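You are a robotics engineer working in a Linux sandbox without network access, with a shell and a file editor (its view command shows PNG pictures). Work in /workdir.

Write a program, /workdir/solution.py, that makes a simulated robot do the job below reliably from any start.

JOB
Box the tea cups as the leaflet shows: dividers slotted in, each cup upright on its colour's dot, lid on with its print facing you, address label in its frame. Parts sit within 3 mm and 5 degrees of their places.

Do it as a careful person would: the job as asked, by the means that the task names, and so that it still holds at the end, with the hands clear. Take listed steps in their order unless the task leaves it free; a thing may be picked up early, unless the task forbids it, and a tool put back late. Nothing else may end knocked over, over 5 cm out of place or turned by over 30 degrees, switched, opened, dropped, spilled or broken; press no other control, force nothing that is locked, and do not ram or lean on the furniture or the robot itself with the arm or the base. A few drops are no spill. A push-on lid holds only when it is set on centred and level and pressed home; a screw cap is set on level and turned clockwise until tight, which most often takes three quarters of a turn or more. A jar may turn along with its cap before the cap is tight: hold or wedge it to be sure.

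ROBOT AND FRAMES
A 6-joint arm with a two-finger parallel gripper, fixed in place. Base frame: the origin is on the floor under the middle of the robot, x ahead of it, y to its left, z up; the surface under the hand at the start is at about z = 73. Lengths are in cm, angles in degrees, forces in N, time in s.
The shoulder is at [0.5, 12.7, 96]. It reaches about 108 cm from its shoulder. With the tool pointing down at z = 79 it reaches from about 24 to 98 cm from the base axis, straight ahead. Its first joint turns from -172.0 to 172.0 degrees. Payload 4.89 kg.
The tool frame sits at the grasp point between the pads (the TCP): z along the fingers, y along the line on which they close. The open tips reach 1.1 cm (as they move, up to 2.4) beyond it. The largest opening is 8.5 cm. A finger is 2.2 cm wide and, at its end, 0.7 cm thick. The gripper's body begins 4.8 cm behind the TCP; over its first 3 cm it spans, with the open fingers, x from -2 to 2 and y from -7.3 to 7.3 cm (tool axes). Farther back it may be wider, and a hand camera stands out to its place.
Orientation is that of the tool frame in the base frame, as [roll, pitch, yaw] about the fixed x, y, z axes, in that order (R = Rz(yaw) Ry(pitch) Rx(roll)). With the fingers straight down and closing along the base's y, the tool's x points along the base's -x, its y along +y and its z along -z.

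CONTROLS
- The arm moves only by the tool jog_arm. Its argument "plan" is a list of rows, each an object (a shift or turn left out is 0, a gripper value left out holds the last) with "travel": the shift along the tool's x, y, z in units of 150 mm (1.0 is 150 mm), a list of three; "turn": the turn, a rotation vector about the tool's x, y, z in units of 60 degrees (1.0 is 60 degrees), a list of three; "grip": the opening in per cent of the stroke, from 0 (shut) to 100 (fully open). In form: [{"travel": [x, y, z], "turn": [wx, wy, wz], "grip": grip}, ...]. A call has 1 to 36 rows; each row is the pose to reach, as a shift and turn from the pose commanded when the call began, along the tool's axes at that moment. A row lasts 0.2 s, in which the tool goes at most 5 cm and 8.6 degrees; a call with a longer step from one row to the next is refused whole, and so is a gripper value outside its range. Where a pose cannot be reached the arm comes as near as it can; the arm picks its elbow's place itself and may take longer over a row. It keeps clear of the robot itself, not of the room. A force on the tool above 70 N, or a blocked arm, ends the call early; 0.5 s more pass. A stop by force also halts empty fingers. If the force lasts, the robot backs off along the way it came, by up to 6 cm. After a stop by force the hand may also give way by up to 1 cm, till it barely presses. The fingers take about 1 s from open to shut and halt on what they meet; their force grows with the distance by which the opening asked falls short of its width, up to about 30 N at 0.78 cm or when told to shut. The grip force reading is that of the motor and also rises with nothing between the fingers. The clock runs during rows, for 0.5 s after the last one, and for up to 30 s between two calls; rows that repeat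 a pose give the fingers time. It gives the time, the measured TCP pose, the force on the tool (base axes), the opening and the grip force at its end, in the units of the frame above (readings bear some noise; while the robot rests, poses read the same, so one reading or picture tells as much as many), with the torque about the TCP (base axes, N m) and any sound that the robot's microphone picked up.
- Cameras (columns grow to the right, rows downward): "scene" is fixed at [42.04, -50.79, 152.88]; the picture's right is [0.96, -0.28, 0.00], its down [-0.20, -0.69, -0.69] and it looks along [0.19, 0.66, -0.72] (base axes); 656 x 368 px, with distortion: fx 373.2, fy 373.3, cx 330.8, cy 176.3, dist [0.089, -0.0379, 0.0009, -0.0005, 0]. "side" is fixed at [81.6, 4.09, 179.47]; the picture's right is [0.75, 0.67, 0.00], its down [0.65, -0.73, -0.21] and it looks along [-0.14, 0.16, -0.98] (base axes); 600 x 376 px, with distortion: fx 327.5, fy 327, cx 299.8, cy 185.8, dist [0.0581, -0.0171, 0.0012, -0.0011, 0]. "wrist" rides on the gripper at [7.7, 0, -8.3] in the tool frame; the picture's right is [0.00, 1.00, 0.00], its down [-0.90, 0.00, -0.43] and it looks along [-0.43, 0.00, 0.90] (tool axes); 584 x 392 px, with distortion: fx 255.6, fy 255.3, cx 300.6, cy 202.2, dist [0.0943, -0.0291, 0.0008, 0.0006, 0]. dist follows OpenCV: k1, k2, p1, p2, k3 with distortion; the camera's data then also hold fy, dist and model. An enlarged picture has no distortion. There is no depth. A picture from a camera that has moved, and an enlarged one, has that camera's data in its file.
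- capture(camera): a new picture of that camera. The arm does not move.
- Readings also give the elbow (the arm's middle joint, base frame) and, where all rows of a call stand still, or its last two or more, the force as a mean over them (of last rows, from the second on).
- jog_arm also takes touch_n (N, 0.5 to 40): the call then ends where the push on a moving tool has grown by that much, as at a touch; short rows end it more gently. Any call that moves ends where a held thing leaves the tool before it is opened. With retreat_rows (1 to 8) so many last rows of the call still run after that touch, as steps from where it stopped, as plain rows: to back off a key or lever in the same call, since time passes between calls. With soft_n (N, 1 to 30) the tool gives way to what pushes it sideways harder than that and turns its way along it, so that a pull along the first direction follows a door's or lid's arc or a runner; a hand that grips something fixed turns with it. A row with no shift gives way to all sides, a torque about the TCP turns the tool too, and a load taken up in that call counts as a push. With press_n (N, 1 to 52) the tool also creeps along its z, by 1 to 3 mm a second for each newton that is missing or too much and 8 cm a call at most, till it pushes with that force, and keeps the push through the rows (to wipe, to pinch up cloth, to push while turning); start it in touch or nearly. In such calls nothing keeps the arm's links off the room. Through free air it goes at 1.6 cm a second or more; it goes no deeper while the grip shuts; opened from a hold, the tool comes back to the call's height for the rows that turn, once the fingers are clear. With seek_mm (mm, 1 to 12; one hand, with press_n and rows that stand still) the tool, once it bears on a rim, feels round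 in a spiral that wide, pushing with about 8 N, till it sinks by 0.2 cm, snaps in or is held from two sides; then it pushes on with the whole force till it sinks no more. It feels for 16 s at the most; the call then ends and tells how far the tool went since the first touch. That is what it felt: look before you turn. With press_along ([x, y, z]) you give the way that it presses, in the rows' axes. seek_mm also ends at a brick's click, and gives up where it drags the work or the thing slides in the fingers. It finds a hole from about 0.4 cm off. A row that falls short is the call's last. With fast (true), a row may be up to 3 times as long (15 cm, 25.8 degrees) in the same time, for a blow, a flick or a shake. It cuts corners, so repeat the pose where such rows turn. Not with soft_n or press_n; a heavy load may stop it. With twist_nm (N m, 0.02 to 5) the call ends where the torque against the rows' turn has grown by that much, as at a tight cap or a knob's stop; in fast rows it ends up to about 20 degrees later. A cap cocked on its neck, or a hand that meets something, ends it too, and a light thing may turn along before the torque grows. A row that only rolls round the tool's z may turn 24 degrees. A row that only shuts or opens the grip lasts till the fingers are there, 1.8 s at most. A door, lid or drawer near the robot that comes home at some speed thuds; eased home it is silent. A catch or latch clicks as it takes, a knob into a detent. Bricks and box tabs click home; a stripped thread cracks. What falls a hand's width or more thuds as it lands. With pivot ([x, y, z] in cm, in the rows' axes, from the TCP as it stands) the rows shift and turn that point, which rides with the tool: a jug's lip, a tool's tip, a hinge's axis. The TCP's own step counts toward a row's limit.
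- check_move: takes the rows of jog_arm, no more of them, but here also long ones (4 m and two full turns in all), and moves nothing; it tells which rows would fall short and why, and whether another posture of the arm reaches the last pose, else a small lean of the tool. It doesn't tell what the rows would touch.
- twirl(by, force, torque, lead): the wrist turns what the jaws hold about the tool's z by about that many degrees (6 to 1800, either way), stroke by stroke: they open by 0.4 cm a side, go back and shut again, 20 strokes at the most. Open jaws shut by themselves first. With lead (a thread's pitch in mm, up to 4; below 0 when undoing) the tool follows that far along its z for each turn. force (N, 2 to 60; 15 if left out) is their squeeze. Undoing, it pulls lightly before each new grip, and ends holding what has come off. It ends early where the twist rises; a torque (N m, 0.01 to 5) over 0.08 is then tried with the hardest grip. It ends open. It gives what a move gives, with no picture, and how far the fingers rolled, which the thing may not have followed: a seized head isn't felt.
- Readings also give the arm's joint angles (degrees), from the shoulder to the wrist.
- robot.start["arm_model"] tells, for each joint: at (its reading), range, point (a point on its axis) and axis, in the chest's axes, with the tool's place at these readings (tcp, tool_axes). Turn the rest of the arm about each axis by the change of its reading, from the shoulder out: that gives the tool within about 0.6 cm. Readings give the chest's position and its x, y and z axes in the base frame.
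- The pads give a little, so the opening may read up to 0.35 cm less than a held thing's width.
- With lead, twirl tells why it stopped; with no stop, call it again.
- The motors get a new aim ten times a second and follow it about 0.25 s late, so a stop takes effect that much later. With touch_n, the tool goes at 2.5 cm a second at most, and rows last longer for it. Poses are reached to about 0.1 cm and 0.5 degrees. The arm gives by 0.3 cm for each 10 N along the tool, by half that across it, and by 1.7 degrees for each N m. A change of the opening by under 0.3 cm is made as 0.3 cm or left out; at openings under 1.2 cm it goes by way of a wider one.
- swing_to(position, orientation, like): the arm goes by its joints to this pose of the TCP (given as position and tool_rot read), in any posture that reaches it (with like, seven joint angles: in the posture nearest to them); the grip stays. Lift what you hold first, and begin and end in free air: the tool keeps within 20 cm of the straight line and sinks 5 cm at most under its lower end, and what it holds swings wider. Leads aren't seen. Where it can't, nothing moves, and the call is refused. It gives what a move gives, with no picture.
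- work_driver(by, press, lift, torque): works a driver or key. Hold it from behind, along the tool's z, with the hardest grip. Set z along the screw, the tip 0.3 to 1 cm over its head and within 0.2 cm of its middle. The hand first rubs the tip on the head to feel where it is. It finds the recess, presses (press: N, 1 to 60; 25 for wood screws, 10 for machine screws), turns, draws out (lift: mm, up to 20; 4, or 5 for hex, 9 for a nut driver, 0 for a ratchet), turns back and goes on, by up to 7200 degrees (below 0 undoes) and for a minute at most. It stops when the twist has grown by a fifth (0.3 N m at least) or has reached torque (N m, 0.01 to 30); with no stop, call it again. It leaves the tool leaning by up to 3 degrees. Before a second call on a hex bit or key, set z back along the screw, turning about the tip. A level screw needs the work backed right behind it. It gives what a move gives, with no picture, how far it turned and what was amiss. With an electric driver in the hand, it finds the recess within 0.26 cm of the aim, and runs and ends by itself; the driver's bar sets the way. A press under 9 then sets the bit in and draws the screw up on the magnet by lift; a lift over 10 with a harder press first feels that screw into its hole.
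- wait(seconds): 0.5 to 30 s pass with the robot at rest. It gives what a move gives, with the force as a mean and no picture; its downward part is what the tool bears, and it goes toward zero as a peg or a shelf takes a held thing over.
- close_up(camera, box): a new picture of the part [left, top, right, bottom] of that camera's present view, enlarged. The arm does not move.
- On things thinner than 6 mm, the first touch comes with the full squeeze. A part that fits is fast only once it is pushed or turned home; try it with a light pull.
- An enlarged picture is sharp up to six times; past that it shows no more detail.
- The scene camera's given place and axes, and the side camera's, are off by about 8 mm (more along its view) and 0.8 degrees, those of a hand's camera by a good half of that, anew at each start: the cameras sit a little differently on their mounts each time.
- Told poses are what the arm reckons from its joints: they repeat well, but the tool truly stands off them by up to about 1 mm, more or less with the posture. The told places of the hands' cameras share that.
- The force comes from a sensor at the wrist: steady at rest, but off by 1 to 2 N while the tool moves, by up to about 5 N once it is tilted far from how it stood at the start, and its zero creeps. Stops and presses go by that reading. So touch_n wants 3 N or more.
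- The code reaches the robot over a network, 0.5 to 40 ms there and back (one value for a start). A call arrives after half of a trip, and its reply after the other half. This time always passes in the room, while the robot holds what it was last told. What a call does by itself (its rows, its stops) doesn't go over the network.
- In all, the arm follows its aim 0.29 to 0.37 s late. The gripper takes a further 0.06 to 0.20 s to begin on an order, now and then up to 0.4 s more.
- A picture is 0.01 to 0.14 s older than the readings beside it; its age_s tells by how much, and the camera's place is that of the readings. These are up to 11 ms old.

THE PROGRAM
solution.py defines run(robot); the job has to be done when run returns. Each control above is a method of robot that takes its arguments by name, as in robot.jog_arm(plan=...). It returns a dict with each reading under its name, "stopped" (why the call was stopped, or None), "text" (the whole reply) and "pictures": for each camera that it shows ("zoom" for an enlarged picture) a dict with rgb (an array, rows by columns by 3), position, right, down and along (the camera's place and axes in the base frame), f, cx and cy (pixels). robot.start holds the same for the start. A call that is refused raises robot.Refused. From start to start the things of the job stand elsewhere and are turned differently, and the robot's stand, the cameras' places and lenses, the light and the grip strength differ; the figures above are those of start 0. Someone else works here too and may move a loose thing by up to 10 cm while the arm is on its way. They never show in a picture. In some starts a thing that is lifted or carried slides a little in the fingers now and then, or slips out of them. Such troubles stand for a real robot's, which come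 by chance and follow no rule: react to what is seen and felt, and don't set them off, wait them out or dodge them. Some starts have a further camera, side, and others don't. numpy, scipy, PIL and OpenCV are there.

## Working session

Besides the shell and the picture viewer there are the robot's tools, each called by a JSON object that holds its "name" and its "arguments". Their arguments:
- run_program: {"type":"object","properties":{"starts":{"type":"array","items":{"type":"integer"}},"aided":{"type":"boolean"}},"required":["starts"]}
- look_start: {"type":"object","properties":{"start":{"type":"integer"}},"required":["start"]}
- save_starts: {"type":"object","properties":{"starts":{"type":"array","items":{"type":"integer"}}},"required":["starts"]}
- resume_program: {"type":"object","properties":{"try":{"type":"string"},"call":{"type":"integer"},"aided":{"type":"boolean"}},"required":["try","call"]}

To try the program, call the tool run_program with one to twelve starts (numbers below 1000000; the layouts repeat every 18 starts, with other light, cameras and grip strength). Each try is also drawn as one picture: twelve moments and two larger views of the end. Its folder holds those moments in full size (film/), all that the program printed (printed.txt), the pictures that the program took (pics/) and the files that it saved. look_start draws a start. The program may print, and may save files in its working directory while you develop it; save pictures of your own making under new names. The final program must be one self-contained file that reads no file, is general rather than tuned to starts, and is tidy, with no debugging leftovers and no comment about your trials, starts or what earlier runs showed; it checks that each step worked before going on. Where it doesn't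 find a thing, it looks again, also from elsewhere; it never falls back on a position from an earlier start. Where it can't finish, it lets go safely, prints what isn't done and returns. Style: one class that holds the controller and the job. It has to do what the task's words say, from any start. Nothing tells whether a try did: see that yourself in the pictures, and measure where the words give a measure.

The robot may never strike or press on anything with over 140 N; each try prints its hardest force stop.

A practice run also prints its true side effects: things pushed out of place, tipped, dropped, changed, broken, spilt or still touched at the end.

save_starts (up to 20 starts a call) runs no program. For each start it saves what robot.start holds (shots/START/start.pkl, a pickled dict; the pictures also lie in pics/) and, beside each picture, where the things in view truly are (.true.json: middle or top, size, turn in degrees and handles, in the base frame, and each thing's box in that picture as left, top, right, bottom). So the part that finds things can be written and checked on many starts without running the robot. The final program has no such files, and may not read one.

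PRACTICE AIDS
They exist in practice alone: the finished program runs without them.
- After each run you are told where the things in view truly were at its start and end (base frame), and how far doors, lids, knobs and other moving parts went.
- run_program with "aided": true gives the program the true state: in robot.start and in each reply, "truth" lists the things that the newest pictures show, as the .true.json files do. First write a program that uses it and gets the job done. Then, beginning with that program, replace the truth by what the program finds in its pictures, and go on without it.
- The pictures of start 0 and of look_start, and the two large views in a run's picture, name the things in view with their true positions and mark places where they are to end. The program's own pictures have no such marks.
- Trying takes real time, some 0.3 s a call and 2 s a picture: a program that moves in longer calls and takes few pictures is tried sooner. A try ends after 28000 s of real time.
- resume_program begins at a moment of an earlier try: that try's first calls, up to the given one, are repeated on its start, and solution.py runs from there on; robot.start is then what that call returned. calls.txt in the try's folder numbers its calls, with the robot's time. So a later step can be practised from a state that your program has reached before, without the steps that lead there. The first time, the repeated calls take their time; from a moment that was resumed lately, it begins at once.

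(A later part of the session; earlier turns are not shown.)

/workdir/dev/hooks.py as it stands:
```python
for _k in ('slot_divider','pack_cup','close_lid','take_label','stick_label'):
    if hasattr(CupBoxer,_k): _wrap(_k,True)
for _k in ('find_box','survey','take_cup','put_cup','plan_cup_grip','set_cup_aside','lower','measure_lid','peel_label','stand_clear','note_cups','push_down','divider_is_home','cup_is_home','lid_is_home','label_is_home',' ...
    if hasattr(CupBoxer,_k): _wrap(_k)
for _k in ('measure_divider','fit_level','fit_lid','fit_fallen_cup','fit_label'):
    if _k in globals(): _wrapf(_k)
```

```bash
cd /workdir && sed -n 1,300p src/30_job.py
```

```text
    # ---------------------------------------------------------------- the table

    def on_table(self, point):
        """A place given along the box's axes from its middle, with its height over the table."""
        return self.in_box(point) - Z * FLOOR

    def beyond_box(self, points):
        local = (np.asarray(points) - self.box) @ self.box_axes
        return outside(local[..., 0], local[..., 1], BOX_HALF)

    def survey(self, wide=False):
        """Look over the table round the box and note where the parts are."""
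        xs, ys = ((-22, -3, 16), np.linspace(-40, 40, 5)) if wide else ((-14, 10), np.linspace(-30, 30, 4))
        views = [self.look_at(self.on_table([x, y, 5]), 44 if wide else 38, 0, 8, 8)
                 for row, x in enumerate(xs) for y in ys[::(-1) ** row]]
        half = np.array([40, 56] if wide else [31, 46])
        self.cups = self.upright_cups(views, self.on_table([-2, 0, 0]), half)
        self.dividers = self.standing_dividers(views)
        self.lid = self.lid_in(views, self.on_table([-2, 0, 0]), half + 4)
        self.labels = [label for label in find_labels(views, self.on_table([-4, 0, LABEL_HEIGHT]), half - 2)[:3]
                       if label.score > 0.8]
        if self.leaflet is None:
            leaflet = find_leaflet(views, self.on_table([17, 0, 0.5]), (11, 50))
            self.leaflet = leaflet if leaflet.score > 0.4 else None
        if self.missing_cups():
            self.note_fallen_cups(views, self.on_table([-2, 0, 0]), half)

    def note_fixtures(self):
        """The racks under the dividers, and the stretch of table that the box and the cups show to be there."""
        self.racks = list(self.dividers)
        places = np.array([self.box] + [thing.place for thing in self.cups + self.dividers])
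        local = (places - self.box) @ self.box_axes
        self.ground = local.min(0) + 2, local.max(0) - 2

    def clearance(self, points, but=None):
        """For each point, about how far it is from the nearest thing on the table."""
        blocks = [(self.on_table([0, 0, top]), self.box_yaw, BOX_HALF + margin)
                  for top, margin in ((WALL, 0.15), (FLOOR, 1.1))]
        blocks += [(at_height(rack.place, self.table + RACK_HEIGHT), rack.yaw, (0.2 * rack.length + 2, 1.2))
                   for rack in self.racks]
        if self.lid:
            blocks += [(self.lid.place, self.lid.yaw, LID_HALF),
                       (self.lid.place + Z * HANDLE_HEIGHT, self.lid.yaw, HANDLE_HALF)]
        blocks += [(label.place, label.yaw, LABEL_HALF + 1) for label in self.labels[:1]]
        gaps = []
        for top, yaw, half in blocks:
            local = (points - top) @ turn(Z, yaw)
            gaps.append(np.maximum(outside(local[..., 0], local[..., 1], half), local[..., 2]))
        for cup in self.cups:
            if cup is not but:
                offset = points - cup_middle(cup)
                gaps.append(outside(offset @ cup.axis, np.linalg.norm(np.cross(offset, cup.axis), axis=-1),
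                                    (CUP_HEIGHT / 2, CUP_RADIUS)))
        if self.leaflet:
            beside = np.abs((points - self.leaflet.place) @ turn(Z, self.leaflet.yaw) @ Y) - LEAFLET_WIDTH / 2
            gaps.append(np.maximum(beside, self.over_leaflet(points)) - 0.4)
        return np.min(gaps, axis=0)

    def room(self, place, axes, opening, but=None):
        """The least gap round the hand and wrist on the way straight down to a pose."""
        rises = np.arange(0, 10, 3)[:, None, None] * Z
        hand, joints = place + hand_points(opening) @ axes.T, self.posture(place, axes).joints
        return min(min(self.clearance(points + rises, but).min(), points[:, 2].min() - self.table) - radius
                   for points, radius in ((hand, 0.0), (joints, 6.5)))

    def room_to_work(self, place, axes, opening, but=None):
        """The same gap, if the arm reaches the pose and can lift from it."""
        if not self.reaches(place, axes) or not self.reaches(place + Z * 4.5, axes, 0.1):
            return -np.inf
        room = self.room(place, axes, opening, but)
        return -np.inf if room > -0.2 and axes[2, 2] > -0.8 and self.meets_itself(place, axes) else room

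    # ---------------------------------------------------------------- the dividers

    def standing_dividers(self, views):
        """The dividers that stand beside the box; the long one's rack is not taken for a short one."""
        def candidates(length, least):
            return [divider for divider in find_dividers(views, self.on_table([-4, 0, RACK_TOP]), (26, 42), length)
                    if divider.score > least and self.beyond_box(divider.place) > 0]

        found = candidates(LONG, 0.55)[:1]
        long_racks = [rack for rack in found + self.racks if rack.length == LONG]
        for divider in candidates(SHORT, 0.45):
            if (all(flat(divider.place - rack.place) > LONG / 2 for rack in long_racks)
                    and all(flat(divider.place - other.place) > 2 for other in found)):
                found.append(divider)
        return found

    def slot_divider(self, length, top, yaw):
        """Fetch a divider and slide it into the grooves; its top edge is to end at top, along the yaw."""
        divider = next((divider for divider in self.dividers if divider.length == length), None)
        if divider is None:
            raise Trouble("no divider was found")
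        self.dividers = [other for other in self.dividers if other is not divider]
        grip = np.array([0.0 if length == LONG else 2.2, 0.0, 1.7 - tip_reach(DIVIDER_THICKNESS)])
        sides = [side for side in wrap(divider.yaw + np.array([0, 180]))
                 if abs(self.posture(divider.place, facing(side)).roll) < ROLL_LIMIT - 8]
        divider.yaw = max(sides, key=lambda side: self.posture(divider.place + facing(side) @ grip, facing(side)).spare
                          - 0.01 * abs(side - yaw))
        divider = measure_divider(self.look_at(divider.place, 13 + 0.44 * length, divider.yaw, 8, -3), divider)
        if divider is None:
            raise Trouble("a divider is not where it was seen")
        axes = facing(divider.yaw)
        place = divider.place + axes @ grip
        self.travel(place + Z * 3, axes, 12, 1.8)
        self.grip(place, DIVIDER_THICKNESS, "a divider")
        axes = facing(yaw)
        place = top + axes @ grip
        self.travel(place + Z * (DIVIDER_HEIGHT + 1.5), axes, 13.5)
        if length == LONG:
            enough, step, wall = 0.9, 0.3, self.box_axes @ X * (0.35 - BOX_HALF[0])
        else:
            enough, step = DIVIDER_HEIGHT / 2 + 0.05, 0.15
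            wall = at_height(self.in_box(Y * (0.35 - BOX_HALF[1])) - top, 0)
        self.slide_in(place, axes, enough, step, partial(self.level_divider, place + Z * DIVIDER_HEIGHT, axes, wall))
        self.release()

    def level_divider(self, over, axes, wall, left):
        """A divider that did not stop at the rim's height has tilted in the fingers: press it level on a wall."""
        if abs(left - DIVIDER_HEIGHT + 0.2) > 0.3:
            self.travel(over + wall + Z * 3.2, axes, over[2] + 3.2 - self.table)
            self.lower(over + wall - Z * 0.6, 10, 0.2)
            self.travel(over + Z, axes, over[2] + 1 - self.table)

    def divider_is_home(self, length, top, yaw):
        """Push on both halves of the divider and feel whether its top edge is level with the walls."""
        return all(-0.35 < self.push_down(top + turn(Z, yaw) @ X * side * 0.28 * length, 8) < 0.1 for side in (1, -1))

    # ---------------------------------------------------------------- the cups

    def upright_cups(self, views, centre, half):
        """The cups that stand on the table round the centre, and in the box."""
        cups = [cup for cup in find_cups(views, at_height(centre, self.table + CUP_HEIGHT), half)
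                if self.beyond_box(cup.place) > 0]
        if self.beyond_box(centre) < np.min(half):
            cups += [cup for cup in find_cups(views, self.in_box(Z * CUP_HEIGHT), BOX_HALF + 3)
                     if self.beyond_box(cup.place) < 0 and cup.share > 0.5]
        return cups

    def missing_cups(self):
        """The colours of which fewer cups are known than there are dots."""
        return Counter(self.dot_colours) - Counter(cup.colour for cup in self.cups)

    def note_fallen_cups(self, views, centre, half):
        """While cups are missing from the list, add those that lie on their sides on the table or on the box."""
        guesses = [guess for rise, half in ((0, half), (WALL, BOX_HALF + 4), (FLOOR + CUP_HEIGHT, BOX_HALF + 4))
                   for guess in find_fallen_cups(views, centre + Z * (rise + CUP_RADIUS), half)]
        for guess in sorted(guesses, key=lambda guess: -guess.score):
            if self.missing_cups() and self.clearance(guess.place - Z * 0.5) > 1.2:
                cup = fit_fallen_cup(views, guess.place, guess.yaw)
                if cup and cup.colour in self.missing_cups():
                    self.cups.append(cup)

    def measure_fallen_cup(self, cup):
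        """The lying cup, seen closely from three sides."""
        middle = cup_middle(cup)
        views = [self.look_at(middle, 24, yaw, 10, 10) for yaw in (-50, 0, 50)]
        self.cups = [other for other in self.cups if other is not cup]
        seen = fit_fallen_cup(views, middle, heading(cup.axis))
        if not seen or seen.colour != cup.colour:
            raise Trouble(f"a fallen {cup.colour} cup is not where it was seen")
        self.cups.append(seen)
        return seen

    def cup_near(self, place, distance):
        return min((cup for cup in self.cups if flat(cup.place - place) < distance), default=None,
                   key=lambda cup: flat(cup.place - place))

    def note_cups(self, view, near):
        """Bring the list of cups up to date with a picture; returns the cup that stands near a place, if any."""
        found = [cup for cup in self.upright_cups([view], near, 13)
                 if flat(cup.place - near) < 2.4 or not self.cup_near(cup.place, 2.4)]
        self.cups = found + [cup for cup in self.cups if flat(cup.place - near) > 2.4]
        return self.cup_near(near, 2.4)

    def cup_play(self, cup):
        """How much wider than the cup the jaws are to stand round it."""
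        return TIGHT_PLAY if self.beyond_box(cup.place) < 0 else LOOSE_PLAY

    def plan_cup_grip(self, cup):
        """The grip of least cost that reaches the cup with room round the hand; None if there is none."""
        best = (-5.0, None)
        for grip in sorted(cup_grips(cup, self.cup_play(cup)), key=lambda grip: grip.cost):
            if 7.5 - grip.cost < best[0]:
                break
            room = self.room_to_work(cup.place + grip.tcp, grip.axes, grip.opening, cup)
            if room > -0.15:
                best = max(best, (12 * min(room, 0.5) + min(room, 1.5) - grip.cost, grip), key=lambda pair: pair[0])
        return best[1]

    def take_cup(self, cup):
        """Grip the cup, with fresh looks at it on the way. Returns the cup as it sits between the pads."""
        standing, colour = upright(cup), cup.colour
        if not standing:
            cup = self.measure_fallen_cup(cup)
        grip = self.plan_cup_grip(cup)
        if grip is None:
            raise Trouble(f"there is no room to take a {colour} cup")
        for rise, height in ((9, 15), (4.5, 0)):
            self.travel(cup.place + grip.tcp + Z * rise, grip.axes, height, grip.opening)
            seen = self.note_cups(self.look(), cup.place) if standing else cup
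            cup = seen or cup
        if seen is None or seen.colour != colour:
            raise Trouble(f"a {colour} cup is not where it was seen")
        self.move(cup.place + grip.tcp + Z * 3.5)
        askew = 3 * max(abs(grip.axes[2, 1]), np.linalg.norm(grip.squaring @ cup.axis - cup.axis))
        self.grip(cup.place + grip.tcp, grip.width - 0.1, f"a {colour} cup", round(askew, 1))
        self.cups = [other for other in self.cups if other is not cup]
        rim = self.aim - grip.tcp + grip.pinch - grip.squaring @ grip.pinch
        return SimpleNamespace(place=rim, axis=grip.squaring @ cup.axis, colour=colour)

    def put_cup(self, cup, rim, rotation):
        """Carry the held cup over, turned by the rotation, and set it down with its rim's middle at this place."""
        place, axes = rim + rotation @ (self.aim - cup.place), rotation @ self.aim_axes
        cup = SimpleNamespace(place=rim, axis=rotation @ cup.axis, colour=cup.colour)
        height = FLOOR + 2 * CUP_HEIGHT + 1.6 + place[2] - rim[2]
        self.travel(at_height(place, self.table + height), axes, height)
        if self.lower(place - Z * 0.3, step=0.5) > 2.6:
            raise Trouble(f"a {cup.colour} cup did not go down")
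        self.release(self.cup_play(cup))
        self.cups.append(cup)

    def free_spots(self, near):
        """Places on clear table where the upright hand reaches, the best first."""
        low, high = self.ground
        spots = self.on_table(level_grid(at_height((low + high) / 2, 0), (high - low)[:2] / 2, 1.5).reshape(-1, 3))
        gaps = self.clearance(spots + Z * 1.5) - CUP_RADIUS
        order = np.argsort(flat(spots - near) / 30 - np.minimum(gaps, 3.5))
        return [spots[k] for k in order if gaps[k] > 1 and self.reaches(spots[k] + Z * 7, facing(), 3)]

    def set_cup_aside(self, cup):
        """Stand the held cup on clear table; failing that, lay it where a slanted hand can take it by the mouth."""
        spots, opening = self.free_spots(cup.place)[:120:3], self.load.width + LOOSE_PLAY + 0.3
        for righting, middle, yaws in (
                (rotation_onto(cup.axis, Z), CUP_HEIGHT / 2, (0, 30, -30, 60, -60, 90, -90, 135, -135, 180)),
                (turn(Z, 180 - heading(cup.axis)), CUP_RADIUS, (0, 25, -25, 50, -50))):
            best = (0.3, None, None)
            for spot, yaw in product(spots, yaws):
                rotation = turn(Z, yaw) @ righting
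                rim = spot + Z * middle + rotation @ cup.axis * CUP_HEIGHT / 2
                room = self.room_to_work(rim + rotation @ (self.aim - cup.place), rotation @ self.aim_axes, opening)
                if middle == CUP_RADIUS and room > best[0]:
                    room = min(room + 0.4, self.room_to_work(rim + Z * 1.6, facing(yaw, -45), STROKE - 2))
                best = max(best, (min(room, 1.5) - abs(yaw) / 500, rim, rotation), key=lambda entry: entry[0])
                if best[0] > 1.2:
                    break
            if best[1] is not None:
                self.put_cup(cup, *best[1:])
                return
        raise Trouble(f"there is no room to set a {cup.colour} cup down")

    def loose_cup(self, colour):
        """The cup of this colour to pack next."""
        packed = [self.cup_near(self.in_box(cell), 2) for cell, dot in zip(CELLS, self.dot_colours) if dot == colour]
        cups = [cup for cup in self.cups if cup.colour == colour and all(cup is not other for other in packed)]
        if not cups:
            raise Trouble(f"no {colour} cup was found")
        cups.sort(key=lambda cup: (not upright(cup), flat(cup.place - self.arm.shoulder)))
        return next((cup for cup in cups[:-1] if self.plan_cup_grip(cup)), cups[-1])

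    def pack_cup(self, cell):
        """Bring a cup to the cell; one that the upright hand can't take is first set down where it can."""
        colour, rim = self.dot_colours[cell], self.in_box(CELLS[cell] + Z * CUP_HEIGHT)
        for _ in range(5):
            on_box = next((cup for cup in self.cups if not upright(cup) and self.beyond_box(cup_middle(cup)) < 1), None)
            cup = self.take_cup(on_box or self.cup_near(rim, 2) or self.loose_cup(colour))
            if cup.colour == colour and cup.axis[2] > 0.99 and self.aim_axes[2, 2] < -0.999:
                yaw = heading(-self.aim_axes[:, 0]) - self.box_yaw
                self.put_cup(cup, rim, turn(Z, np.copysign(45, yaw) - yaw))
                return
            self.set_cup_aside(cup)

    def cup_is_home(self, cell):
        """Look whether a cup of the dot's colour stands upright on it."""
        rim = self.in_box(CELLS[cell] + Z * CUP_HEIGHT)
        if np.linalg.norm(self.aim - rim - Z * 5) > 1.5:
            self.travel(rim + Z * 5, facing(self.box_yaw), 16)
        self.set_jaws(STROKE)
        cup = self.note_cups(self.look(), rim)
        return bool(cup) and cup.colour == self.dot_colours[cell] and flat(cup.place - rim) < 0.22

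    # ---------------------------------------------------------------- the lid

    def lid_in(self, views, centre, half):
        """The lid, lying on the table or on something."""
        tops = [at_height(centre, self.table + LID_HEIGHT + rise) for rise in (0, 1.2, 3, 5, 7.5)]
        lid = max((find_lid(views, top, half) for top in tops), key=lambda lid: lid.score)
        lid.axes = turn(Z, lid.yaw)
        return lid if lid.score > 1.0 else None

    def measure_lid(self, near):
        """Look closely at the lid whose top is near this place."""
        views = [self.look_at(near, 26, 0, 12, 8)]
        self.lid = self.lid_in(views, near, 24)
        if self.lid:
            frame = self.lid.place + self.lid.axes @ X * FRAME_AT
            views += [self.look_at(frame + Y * y, 19, 0, 18, 4) for y in (-6, 6)]
            self.lid = fit_lid(views, self.lid, (1.2, 0.6, 0.3, 0.15))
        return self.lid
```

```bash
cd /workdir && sed -n 300,540p src/30_job.py
```

```text
        return self.lid

    def take_lid(self):
        """Grip the lid by its handle. Returns the way from the middle of its top to the TCP."""
        lid = self.lid and self.measure_lid(self.lid.place)
        if not lid:
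            raise Trouble("the lid was not found")
        hold = Z * (HANDLE_HEIGHT + tip_reach(2 * HANDLE_HALF[1]) - 2.0)
        self.travel(lid.place + lid.axes @ (hold + Z * 4), lid.axes @ facing(180), lid.place[2] - self.table + 9, 4.5)
        lid = fit_lid([self.look()], lid, (0.6, 0.3, 0.15))
        if not lid:
            raise Trouble("the lid is not where it was seen")
        self.grip(lid.place + lid.axes @ hold, 2 * HANDLE_HALF[1], "the lid")
        return hold

    def close_lid(self):
        """Fetch the lid, look how it hangs in the fingers and lower it over the cups onto its seat."""
        hold = self.take_lid()
        seat, seat_axes = self.on_table([0, 0, LID_SEAT + LID_HEIGHT]), turn(Z, self.box_yaw - 90)
        place, axes = seat + hold, seat_axes @ facing(180)
        self.travel(place + Z * 8.2, axes, max(place[2] + 8.2, self.aim[2] + 3) - self.table)
        at, turned = self.pose()
        lid = SimpleNamespace(place=at - hold, axes=turned @ facing(180).T)
        lid = fit_lid([self.look()], lid, (1.2, 0.6, 0.3, 0.15))
        if not lid:
            raise Trouble("the lid has shifted in the fingers")
        axes = axes @ turn(Y, -turn_vector(turned.T @ lid.axes @ facing(180))[1])
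        place = seat + axes @ turned.T @ (at - lid.place)
        self.home_in(place + Z * 8, axes)
        if self.lower(place + Z * (WALL - LID_SEAT + 1.0)) > 0.3:
            raise Trouble("the lid does not pass the cups")
        self.feel_in(place)
        self.lower(self.aim - Z * 1.5, 15, 0.3)
        self.release(3)
        self.lid = SimpleNamespace(place=seat, axes=seat_axes, yaw=self.box_yaw - 90)

    def lid_is_home(self):
        """Look whether the lid sits on the box the right way round, and push both its ends home."""
        seat = self.on_table([0, 0, LID_SEAT + LID_HEIGHT])
        lid = self.measure_lid(seat)
        if not lid or flat(lid.place - seat) > 0.5 or abs(wrap(lid.yaw - self.box_yaw + 90)) > 3:
            return False
        heights = [self.push_down(seat + self.box_axes @ Y * y, 12) for y in (FRAME_AT, -FRAME_AT)]
        return max(np.abs(heights)) < 0.25

    # ---------------------------------------------------------------- the label

    def holds_label(self):
        return 0.01 < self.reading["opening"] < 0.3

    def see_label(self, near, distance, yaw, pitch, thirds):
        """A picture of the place from this side, and the label in it, if the outline of these thirds is clear."""
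        view = self.look_at(near, distance, yaw, pitch, 4)
        fits = (fit_label(view, guess, thirds) for guess in find_labels([view], near, 12)[:3])
        return view, next(filter(None, fits), None)

    def measure_label(self):
        """Look closely at the label on its block, from one side after another till its outline is clear."""
        for guess, side in product(self.labels, ((0, 20), (0, 0), (60, 15), (-60, 15))):
            _, label = self.see_label(guess.place, 17, *side, (-1, 0))
            if label:
                return label
        raise Trouble("the label was not found")

    def take_label(self):
        """Pinch the end of the label that stands out over its block; the hand follows that end as it turns up."""
        label = self.measure_label()
        axes = pinching(label.yaw, 45)
        fold = label.place - turn(Z, label.yaw) @ X * LABEL_THIRD / 2

        def place(opening):
            return fold - axes[:, 2] * (tip_reach(opening) + np.sqrt(LABEL_THIRD ** 2 - opening ** 2 / 4) - LABEL_PINCH)

        self.travel(place(3.5) - axes[:, 2] * 3.5, axes, 20, 5.0)
        self.move(place(3.5), step=0.7)
        for opening in (3.5, 3.0, 2.4, 1.6):
            self.move(place(opening), opening=opening)
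        self.move(place(0))
        self.set_jaws(0)
        self.move(self.aim + Z * 5)

    def frame(self):
        """The label's place on the closed box."""
        middle = self.on_table([0, -FRAME_AT, LID_SEAT + LID_HEIGHT])
        return SimpleNamespace(place=middle, yaw=self.box_yaw - 90)

    def label_miss(self, view, label):
        """How far the label lies off the frame in a picture, along it and across, and its turn; None for no label."""
        frame = fit_level([view], rectangle(FRAME_HALF), self.frame(), (0.5, 0.25, 0.12), gold_line)
        frame = frame if frame.share > 0.4 else self.frame()
        return label and ((label.place - frame.place) @ turn(Z, frame.yaw), wrap(label.yaw - frame.yaw))

    def laid_label_miss(self, creep=0.0):
        """The same for the label under the hand, judged by its far third, once it has crept that much forward."""
        view = self.look()
        miss = self.label_miss(view, fit_label(view, self.frame(), (1,), 1.0))
        return miss and (miss[0] + X * creep, miss[1])

    def lay_label(self, goal):
        """Let the label down into the frame, far end first, and again till it lies right; then stand the hand up."""
        for tries_left in range(7, -1, -1):
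            if not self.holds_label():
                raise Trouble("the label is not in the fingers")
            self.go(label_path(goal, LETTING_DOWN))
            miss = self.laid_label_miss(LABEL_CREEP)
            if not tries_left or within(miss, 0.13, 1.5):
                break
            self.go(label_path(goal, LETTING_DOWN[::-1]))
            if miss:
                (beyond, beside, _), turned = miss
                goal.pinch = np.clip(goal.pinch - beyond, 0.2, LABEL_THIRD - 0.1)
                goal.place = goal.place - turn(Z, goal.yaw) @ Y * 0.8 * beside
                goal.yaw -= 0.7 * turned
        self.go(label_path(goal, STANDING_UP))

    def pin_label(self):
        """Set the label's fold down on the lid, loosen the jaws and slide the front fingertip down onto the label.

        The label is given time to come to rest after each touch.
        """
        for depth, force, step, further, opening in ((1.0, 4, 0.1, 0.15, LABEL_PLAY), (2.4, 8, 0.2, 0.08, None)):
            self.lower(self.aim - Z * depth, force, step)
            self.robot.wait(seconds=2)
            self.follow([(self.aim - Z * further, self.aim_axes)] * 3, opening, free=False)
            self.robot.wait(seconds=2)

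    def peel_label(self, goal):
        """Pinch the near third that stands between the fingers again, and lift the label off the lid."""
        goal.pinch = LABEL_PINCH
        self.move(label_path(goal, [(0, 0, STANDING_UP[-1, 2])])[0][0], step=0.2)
        self.set_jaws(0)
        self.go(label_path(goal, np.vstack([LETTING_DOWN, STANDING_UP])[::-1]))

    def leave_label(self):
        """Open the jaws bit by bit with the front fingertip resting on the label, till the near third sinks flat."""
        def fingertip(opening):
            return self.aim_axes @ [0, -opening / 2, tip_reach(opening)]

        rest = self.aim + fingertip(LABEL_PLAY)
        for opening in np.arange(LABEL_PLAY + 0.4, 3.1, 0.4):
            self.follow([(rest - fingertip(opening), self.aim_axes)] * 3, opening, free=False)
        self.move(self.aim + Z * 1.5, step=0.3)
        self.move(self.aim + Z * 4)

    def stick_label(self):
        """Lay the held label in its frame and press it on with the front fingertip; again if it shifts under that."""
        goal = self.frame()
        goal.pinch = LABEL_PINCH - 0.1
        goal.place -= turn(Z, goal.yaw) @ X * LABEL_CREEP
        place, axes = label_path(goal, LETTING_DOWN)[0]
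        self.travel(place + Z * 0.6, axes, 22)
        for tries_left in range(7, -1, -1):
            self.lay_label(goal)
            self.pin_label()
            if not tries_left or within(self.laid_label_miss(), 0.22, 2.5):
                break
            self.peel_label(goal)
        self.leave_label()

    def label_lies_right(self):
        return within(self.label_miss(*self.see_label(self.frame().place, 16, 0, 20, (-1, 0, 1))), 0.3, 5)

    def label_is_home(self):
        """Look whether the label lies in its frame, press it on all over and look again."""
        if not self.label_lies_right():
            return False
        for third in (-1, 0, 1):
            for side in (-1, 1):
                self.push_down(self.frame().place + self.box_axes @ [1.2 * side, third * LABEL_THIRD, 0], 10)
        return self.label_lies_right()

    # ---------------------------------------------------------------- the job

    def steps(self):
        """The leaflet's steps, each a list of parts with how the part is put in and how that is checked."""
        def part(name, put, check, *arguments, tries=TRIES):
            return SimpleNamespace(name=name, put=partial(put, *arguments), check=partial(check, *arguments),
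                                   tries=tries)

        def divider(name, length, y, yaw):
            top = self.on_table([0, y, FLOOR + DIVIDER_HEIGHT])
            return part(name, self.slot_divider, self.divider_is_home, length, top, self.box_yaw + yaw)

        cups = [part(f"cup {cell + 1} ({colour})", self.pack_cup, self.cup_is_home, cell)
                for cell, colour in enumerate(self.dot_colours)]
        return [[divider("the long divider", LONG, 0, 90)],
                [divider(f"short divider {k + 1}", SHORT, y, 0) for k, y in enumerate(NOTCHES)],
                cups[:5], cups[5:],
                [part("the lid", self.close_lid, self.lid_is_home)],
                [part("taking the label", self.take_label, self.holds_label)],
                [part("sticking the label on", self.stick_label, self.label_is_home, tries=1)]]

    def complete(self, parts):
        """Put in the parts of one step and strike them off. One that fails its check gets another turn at the end."""
        while parts:
            part = parts[0]
            trouble = Trouble(f"{part.name} did not come out right")
            try:
                part.put()
            except Trouble as raised:
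                trouble = raised
                self.stand_clear()
            with suppress(Trouble):
                if part.check():
                    parts.pop(0)
                    continue
            part.tries -= 1
            if not part.tries:
                raise trouble
            parts.append(parts.pop(0))
            self.survey(wide=part.tries % 2 == 1)

    def work(self):
        """Do the whole job, or say what is left of it; the hand ends empty and clear either way."""
        steps = []
        try:
            self.find_box()
            self.survey()
            self.note_fixtures()
            steps = self.steps()
            for parts in steps:
                self.complete(parts)
            print("Done: the cups are boxed, the lid is on and the label is in its frame.")
        except (Trouble, self.robot.Refused) as trouble:
            left = ", ".join(part.name for parts in steps for part in parts)
            print(f"Stopped: {trouble}. Not done: {left or 'the dividers, the cups, the lid, the label'}.")
        with suppress(self.robot.Refused):
            self.stand_clear()


def run(robot):
    CupBoxer(robot).work()
```

View /workdir/v/ends_098.png

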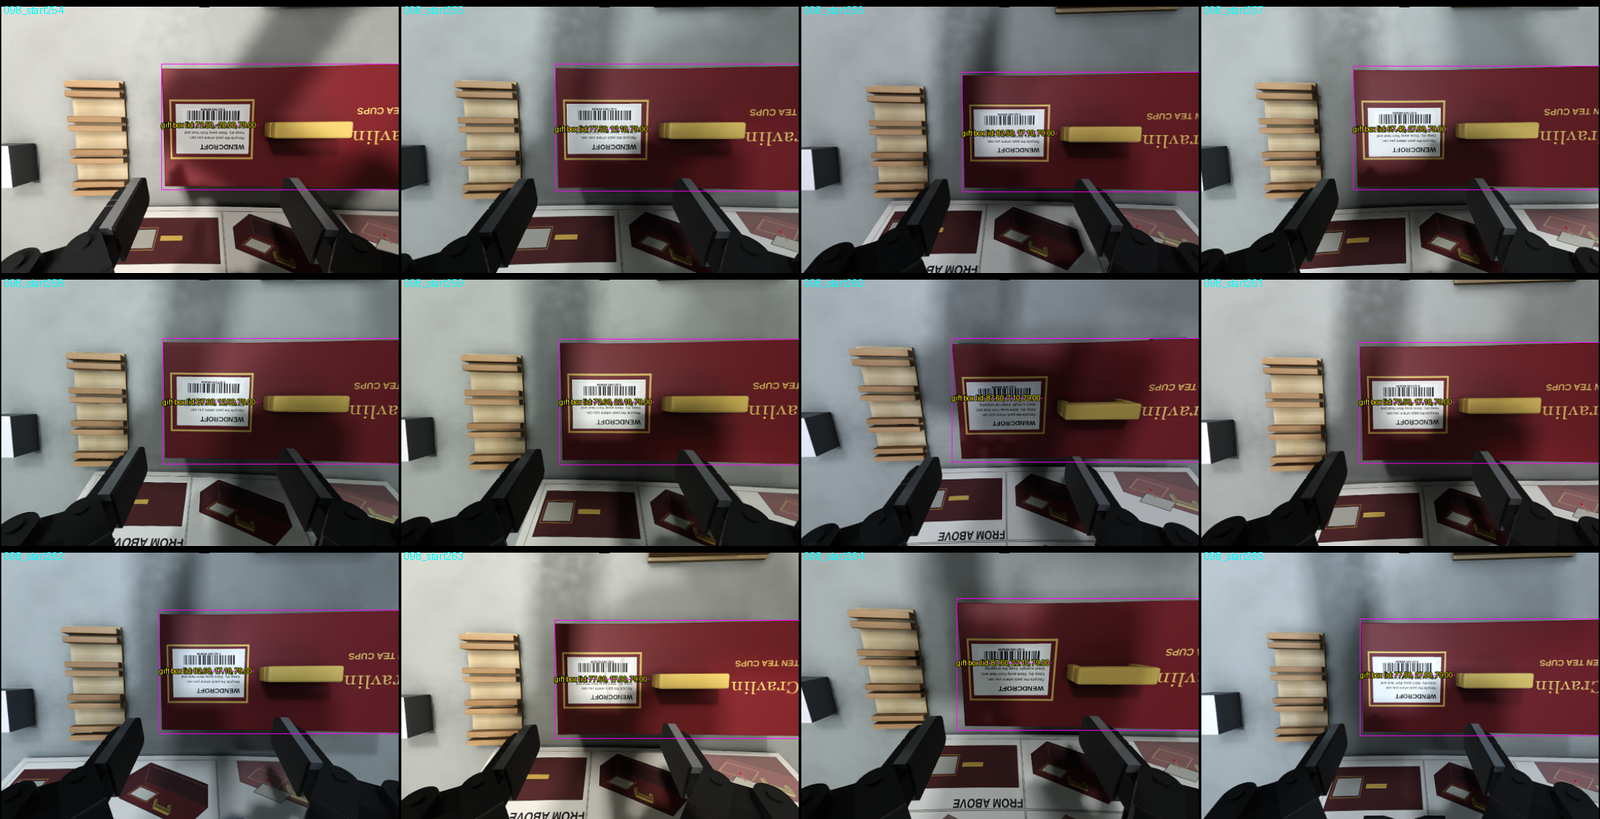

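View /workdir/runs/098_start262/film.png

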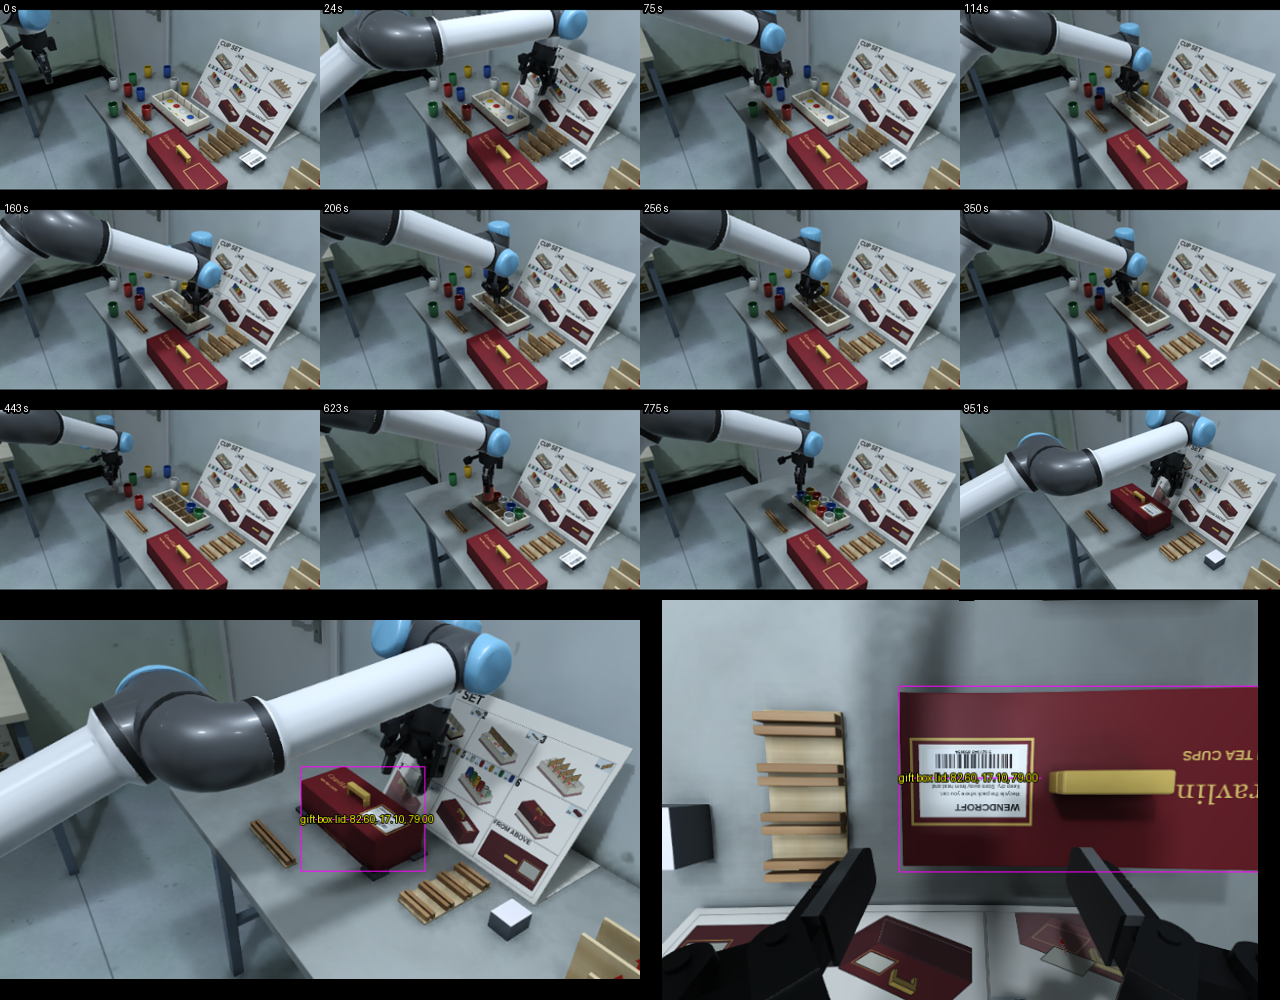

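```bash
cd /workdir && tail -n 70 runs/098_start262/log.txt | cut -c1-220 | head -60; sed -n 365,392p runs/098_start262/calls.txt | cut -c1-200
```

```text
< lower 2.39
    #392 t 898.9 3  [82.49, 9.26, 83.6] [168.3, -0.1, -179.9] F [-0.58, -0.84, 2.36] M [0.14, -0.12, -0.01] o 1.01 0.1 
  look laid_label_miss #394
  = fit_level {place=[82.5, 8.76, 81.08] yaw=-89.87 share=1.00}
  = fit_label {place=[82.5, 8.76, 81.08] yaw=-89.87 share=1.00}
> label_miss view {place=[82.5, 8.76, 81.08] yaw=-89.87 share=1.00} #394
  = fit_level {place=[82.61, 8.69, 81.08] yaw=-89.95 share=1.00}
< label_miss [[-0.07, -0.11, 0.0] 0.08]
> leave_label #394
    #395 t 902.7 3  [82.5, 9.45, 83.64] [168.3, -0.1, -179.9] F [-1.99, -1.52, 3.3] M [0.12, -0.12, 0.01] o 1.36 0.0 
    #396 t 904.0 3  [82.5, 9.64, 83.67] [168.4, -0.1, -179.9] F [-2.29, -0.8, 3.32] M [0.12, -0.2, -0.02] o 1.76 0.1 
    #397 t 905.3 3  [82.5, 9.79, 83.71] [168.5, -0.1, -179.9] F [-2.31, -1.84, 3.24] M [0.09, -0.22, -0.02] o 2.18 0.5 
    #398 t 906.6 3  [82.49, 9.99, 83.73] [168.2, 0.3, -179.9] F [-0.3, -2.13, 3.07] M [0.22, -0.22, -0.01] o 2.61 0.7 
    #399 t 908.1 3  [82.51, 10.21, 83.75] [168.3, 0.0, 180.0] F [-0.67, -1.95, 2.97] M [0.09, -0.18, -0.01] o 3.0 0.5 
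    #400 t 910.0 6  [82.49, 10.27, 85.13] [168.1, -0.1, -179.9] F [-1.3, -1.3, 0.1] M [0.18, -0.2, -0.02] o 3.0 0.1 
    #401 t 911.7 5  [82.49, 10.26, 89.1] [168.1, -0.1, -179.9] F [-1.8, -0.7, -0.7] M [0.09, -0.28, -0.06] o 3.0 0.1 
> label_is_home #401
    #402 t 913.9 7  [86.55, 8.57, 86.64] [179.9, -19.8, -180.0] F [-1.1, -1.3, 1.8] M [0.19, -0.23, -0.06] o 8.5 0.1 
  look label_lies_right #403
  = fit_level {place=[82.52, 8.78, 81.08] yaw=270.01 share=1.00}
  = fit_label {place=[82.52, 8.78, 81.08] yaw=270.01 share=1.00}
> label_miss view {place=[82.52, 8.78, 81.08] yaw=270.01 share=1.00} #403
  = fit_level {place=[82.61, 8.7, 81.08] yaw=-89.96 share=1.00}
< label_miss [[-0.08, -0.09, 0.0] -0.03]
> push_down [81.35, 6.11, 81.08] 10 #403
    #404 t 917.9 9  [81.31, 6.13, 86.68] [179.8, 0.2, -134.9] F [-0.5, -0.4, 0.7] M [0.05, -0.09, -0.01] o 0.0 27.5 
> lower [81.35, 6.11, 82.68] 10 0.30 #404
    #405 t 921.5 14 {'touch_n': 10} [81.37, 6.13, 83.44] [179.8, 0.1, -135.0] F [-1.4, -0.9, 1.0] M [0.11, -0.23, 0.01] o 0.0 24.1 stopped in row 14: the force on the tool changed by as much as was asked; the commanded p
< lower 0.76
< push_down -0.04
> push_down [83.75, 6.11, 81.08] 10 #405
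    #406 t 922.8 3  [83.7, 6.08, 86.64] [-179.8, 0.2, -135.0] F [-0.9, -0.4, -0.1] M [0.03, -0.14, -0.02] o 0.0 27.2 
> lower [83.75, 6.11, 82.68] 10 0.30 #406
    #407 t 926.4 14 {'touch_n': 10} [83.73, 6.07, 83.44] [-179.8, 0.2, -135.0] F [-1.3, -0.2, 1.1] M [-0.01, -0.18, 0.02] o 0.0 23.7 stopped in row 14: the force on the tool changed by as much as was asked; the commanded
< lower 0.76
< push_down -0.04
> push_down [81.35, 8.58, 81.08] 10 #407
    #408 t 927.8 4  [81.35, 8.62, 86.67] [180.0, -0.3, -135.0] F [-1.2, -0.3, 0.3] M [0.05, -0.2, 0.0] o 0.0 27.7 
> lower [81.35, 8.58, 82.68] 10 0.30 #408
    #409 t 931.4 14 {'touch_n': 10} [81.39, 8.61, 83.44] [180.0, -0.3, -135.0] F [-0.7, -1.0, 0.5] M [0.12, -0.17, 0.02] o 0.0 24.2 stopped in row 14: the force on the tool changed by as much as was asked; the commanded 
< lower 0.76
< push_down -0.04
> push_down [83.75, 8.58, 81.08] 10 #409
    #410 t 932.7 3  [83.69, 8.56, 86.6] [179.9, 0.1, -135.0] F [-1.6, 0.0, 0.2] M [-0.03, -0.24, 0.0] o 0.0 27.3 
> lower [83.75, 8.58, 82.68] 10 0.30 #410
    #411 t 936.2 14 {'touch_n': 10} [83.68, 8.58, 83.43] [179.9, 0.2, -135.0] F [-0.6, -0.6, 1.3] M [0.08, -0.17, 0.01] o 0.0 24.4 stopped in row 14: the force on the tool changed by as much as was asked; the commanded p
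< lower 0.75
< push_down -0.05
> push_down [81.35, 11.05, 81.08] 10 #411
    #412 t 937.5 3  [81.43, 10.99, 86.66] [-179.8, -0.2, -135.0] F [-1.6, -0.5, 0.8] M [0.07, -0.25, 0.0] o 0.0 27.4 
> lower [81.35, 11.05, 82.68] 10 0.30 #412
    #413 t 941.0 14 {'touch_n': 10} [81.41, 11.01, 83.44] [-179.9, -0.2, -135.0] F [-1.5, -1.2, 1.7] M [0.14, -0.26, 0.0] o 0.0 23.8 stopped in row 14: the force on the tool changed by as much as was asked; the commanded
< lower 0.76
< push_down -0.04
> push_down [83.75, 11.05, 81.08] 10 #413
    #414 t 942.3 3  [83.75, 11.07, 86.61] [180.0, 0.1, -135.0] F [-0.9, -0.3, -0.2] M [0.03, -0.15, -0.02] o 0.0 27.6 
> lower [83.75, 11.05, 82.68] 10 0.30 #414
    #415 t 945.8 14 {'touch_n': 10} [83.74, 11.08, 83.45] [180.0, 0.2, -135.0] F [-1.1, 0.1, 1.0] M [0.0, -0.21, 0.01] o 0.0 24.5 stopped in row 14: the force on the tool changed by as much as was asked; the commanded po
< lower 0.77
< push_down -0.03
365 841.2 s jog_arm
366 844.9 s jog_arm
367 848.6 s jog_arm
368 848.6 s capture
369 854.1 s jog_arm
370 856.0 s jog_arm
371 857.5 s jog_arm
372 858.5 s jog_arm
373 859.6 s jog_arm
374 860.7 s jog_arm
375 861.8 s jog_arm
376 863.7 s jog_arm
377 865.1 s jog_arm
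378 867.4 s jog_arm
379 871.5 s jog_arm
380 875.2 s jog_arm
381 875.2 s capture
382 878.9 s jog_arm
383 882.6 s jog_arm
384 882.6 s capture
385 886.0 s jog_arm
386 887.3 s jog_arm
387 889.8 s wait
388 891.1 s jog_arm
389 893.6 s wait
390 895.0 s jog_arm
391 897.5 s wait
392 898.9 s jog_arm
```

```bash
cd /workdir && cat dev/log.py | head -120; cat dev/full.py; for f in runs/09[5-8]*/log.txt; do echo $f $(grep -a "label_miss" $f | tail -1 | cut -c1-160); done
```

```text
# ---- debug harness
import pickle, sys, traceback
_n=[0]; _log=open('log.txt','w')
def _f(x):
    if isinstance(x,np.ndarray): return str(np.round(x,2).tolist()) if x.size<=4 else ('R%s'%np.round(Rotation.from_matrix(x).as_euler('xyz',degrees=True)).tolist() if x.shape==(3,3) else 'arr')
    if isinstance(x,(float,np.floating)): return '%.2f'%x
    if isinstance(x,SimpleNamespace): return 'view' if hasattr(x,'rgb') else '{'+' '.join(k+'='+_f(v) for k,v in vars(x).items())+'}'
    if isinstance(x,(list,tuple)): return '['+' '.join(map(_f,x))+']'
    if callable(x): return 'fn'
    return str(x)
def L(*a): print(*a,file=_log,flush=True)
class _Counting:
    def __init__(s,r,n0=0): s.r=r; s.start=r.start; s.Refused=r.Refused; s.n=n0
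    def __getattr__(s,k):
        f=getattr(s.r,k)
        def g(**kw):
            out=f(**kw); s.n+=1
            if k=='jog_arm':
                L('    #%d'%s.n,'t',out['t'],len(kw['plan']),{a:b for a,b in kw.items() if a!='plan'} or '',out['position'],out['tool_rot'],'F',out.get('mean force',out['ft_force']),'M',out['moment'],'o',out['opening'],out['finger_force'],(out['stopped'] or '')[:110],*[l for l in out['text'].split('\n') if any(w in l for w in ('sound','heard','short','thud','click'))])
            return out
        return g
def _wrap(name,save=False):
    f=getattr(CupBoxer,name)
    def g(s,*a,**k):
        L('>',name,*map(_f,a),'#%d'%s.robot.n)
        if save: pickle.dump({k:v for k,v in vars(s).items() if k not in ('robot','views')},open('state%d.pkl'%s.robot.n,'wb'))
        try: out=f(s,*a,**k)
        except Trouble as e:
            L('!!',name,e)
            if not getattr(e,'told',0): print('!!',name,'#%d'%s.robot.n,str(e)[:150]); e.told=1
            raise
        if name.endswith('is_home') and not out: print('!! not home',name,'#%d'%s.robot.n)
        if out is not None and name not in('survey',): L('<',name,_f(out))
        if name=='survey': [L('   <',_f(x)) for x in s.cups+s.dividers+[s.lid,*s.labels,s.leaflet]]
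        if name=='find_box': L('<',_f(s.box),_f(s.box_yaw),s.mount.round(2),s.balance.round(2),s.dot_colours)
        return out
    setattr(CupBoxer,name,g)
def _wrapf(name):
    f=globals()[name]
    def g(*a,**k):
        out=f(*a,**k); L('  =',name,_f(out)); return out
    globals()[name]=g
_look=CupBoxer.look
def look(s,*a,**k):
    v=_look(s,*a,**k); who=sys._getframe(1); 
    while who.f_code.co_name in ('look_at','see_label','<listcomp>','g'): who=who.f_back
    who=who.f_code.co_name; L('  look',who,'#%d'%s.robot.n)
    if who not in ('calibrate','find_box'):
        w=SimpleNamespace(**vars(v)); w.rgb=np.clip(v.rgb,0,255).astype(np.uint8); w.tool=s.pose(); n='v%03d_%s'%(s.robot.n,who)
        pickle.dump(w,open(n+'.pkl','wb'))
    return v
CupBoxer.look=look
exec(open('/workdir/dev/hooks.py').read())
_run=run
def run(robot): _run(_Counting(robot))
runs/095_start230/log.txt < label_miss [[-0.1, -0.04, 0.0] 0.13]
runs/095_start231/log.txt < label_miss [[-0.0, -0.03, 0.0] 0.28]
runs/095_start232/log.txt < label_miss [[-0.09, -0.12, 0.0] -0.04]
runs/095_start233/log.txt < label_miss [[-0.11, 0.02, 0.0] 0.37]
runs/095_start234/log.txt < label_miss [[0.06, 0.0, 0.0] 0.33]
runs/095_start235/log.txt < label_miss [[-0.09, -0.1, 0.0] 0.25]
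runs/095_start236/log.txt < label_miss [[0.01, 0.0, 0.0] 0.12]
runs/095_start237/log.txt < label_miss [[0.02, -0.13, 0.0] -0.17]
runs/095_start238/log.txt < label_miss [[0.05, -0.02, 0.0] 0.13]
runs/095_start239/log.txt < label_miss [[-0.06, -0.1, 0.0] -0.40]
runs/095_start240/log.txt < label_miss [[-0.01, -0.01, 0.0] 0.28]
runs/095_start241/log.txt < label_miss [[0.07, -0.02, 0.0] 0.19]
runs/096_start242/log.txt < label_miss [[-0.05, 0.02, 0.0] -0.41]
runs/096_start243/log.txt < label_miss [[0.05, -0.09, 0.0] 0.19]
runs/096_start244/log.txt < label_miss [[0.07, -0.0, 0.0] 0.53]
runs/096_start245/log.txt < label_miss [[-0.1, -0.07, 0.0] 0.12]
runs/096_start246/log.txt < label_miss [[-0.03, -0.04, 0.0] 0.56]
runs/096_start247/log.txt < label_miss [[-0.08, -0.05, 0.0] 0.66]
runs/096_start248/log.txt
runs/096_start249/log.txt < label_miss [[-0.0, -0.17, 0.0] 0.46]
runs/096_start250/log.txt < label_miss [[-0.09, 0.04, 0.0] 0.14]
runs/096_start251/log.txt < label_miss [[-0.21, -0.03, 0.0] 0.12]
runs/096_start252/log.txt < label_miss [[0.19, -0.09, 0.0] 0.48]
runs/096_start253/log.txt < label_miss [[-0.03, -0.04, 0.0] 0.19]
runs/097_start248/log.txt
runs/098_start254/log.txt < label_miss [[-0.09, -0.05, 0.0] -0.37]
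runs/098_start255/log.txt < label_miss [[0.17, -0.11, 0.0] 0.40]
runs/098_start256/log.txt < label_miss [[0.05, -0.01, 0.0] 0.31]
runs/098_start257/log.txt < label_miss [[-0.09, 0.19, 0.0] -0.04]
runs/098_start258/log.txt < label_miss [[-0.14, -0.1, 0.0] -0.14]
runs/098_start259/log.txt < label_miss [[0.03, 0.06, 0.0] 0.12]
runs/098_start260/log.txt < label_miss [[0.1, -0.01, 0.0] 0.19]
runs/098_start261/log.txt < label_miss [[-0.01, -0.02, 0.0] 0.19]
runs/098_start262/log.txt < label_miss [[-0.09, -0.09, 0.0] 0.06]
runs/098_start263/log.txt < label_miss [[-0.01, -0.02, 0.0] 0.06]
runs/098_start264/log.txt < label_miss [[0.07, -0.06, 0.0] 0.52]
runs/098_start265/log.txt < label_miss [[0.01, 0.05, 0.0] -0.05]
```

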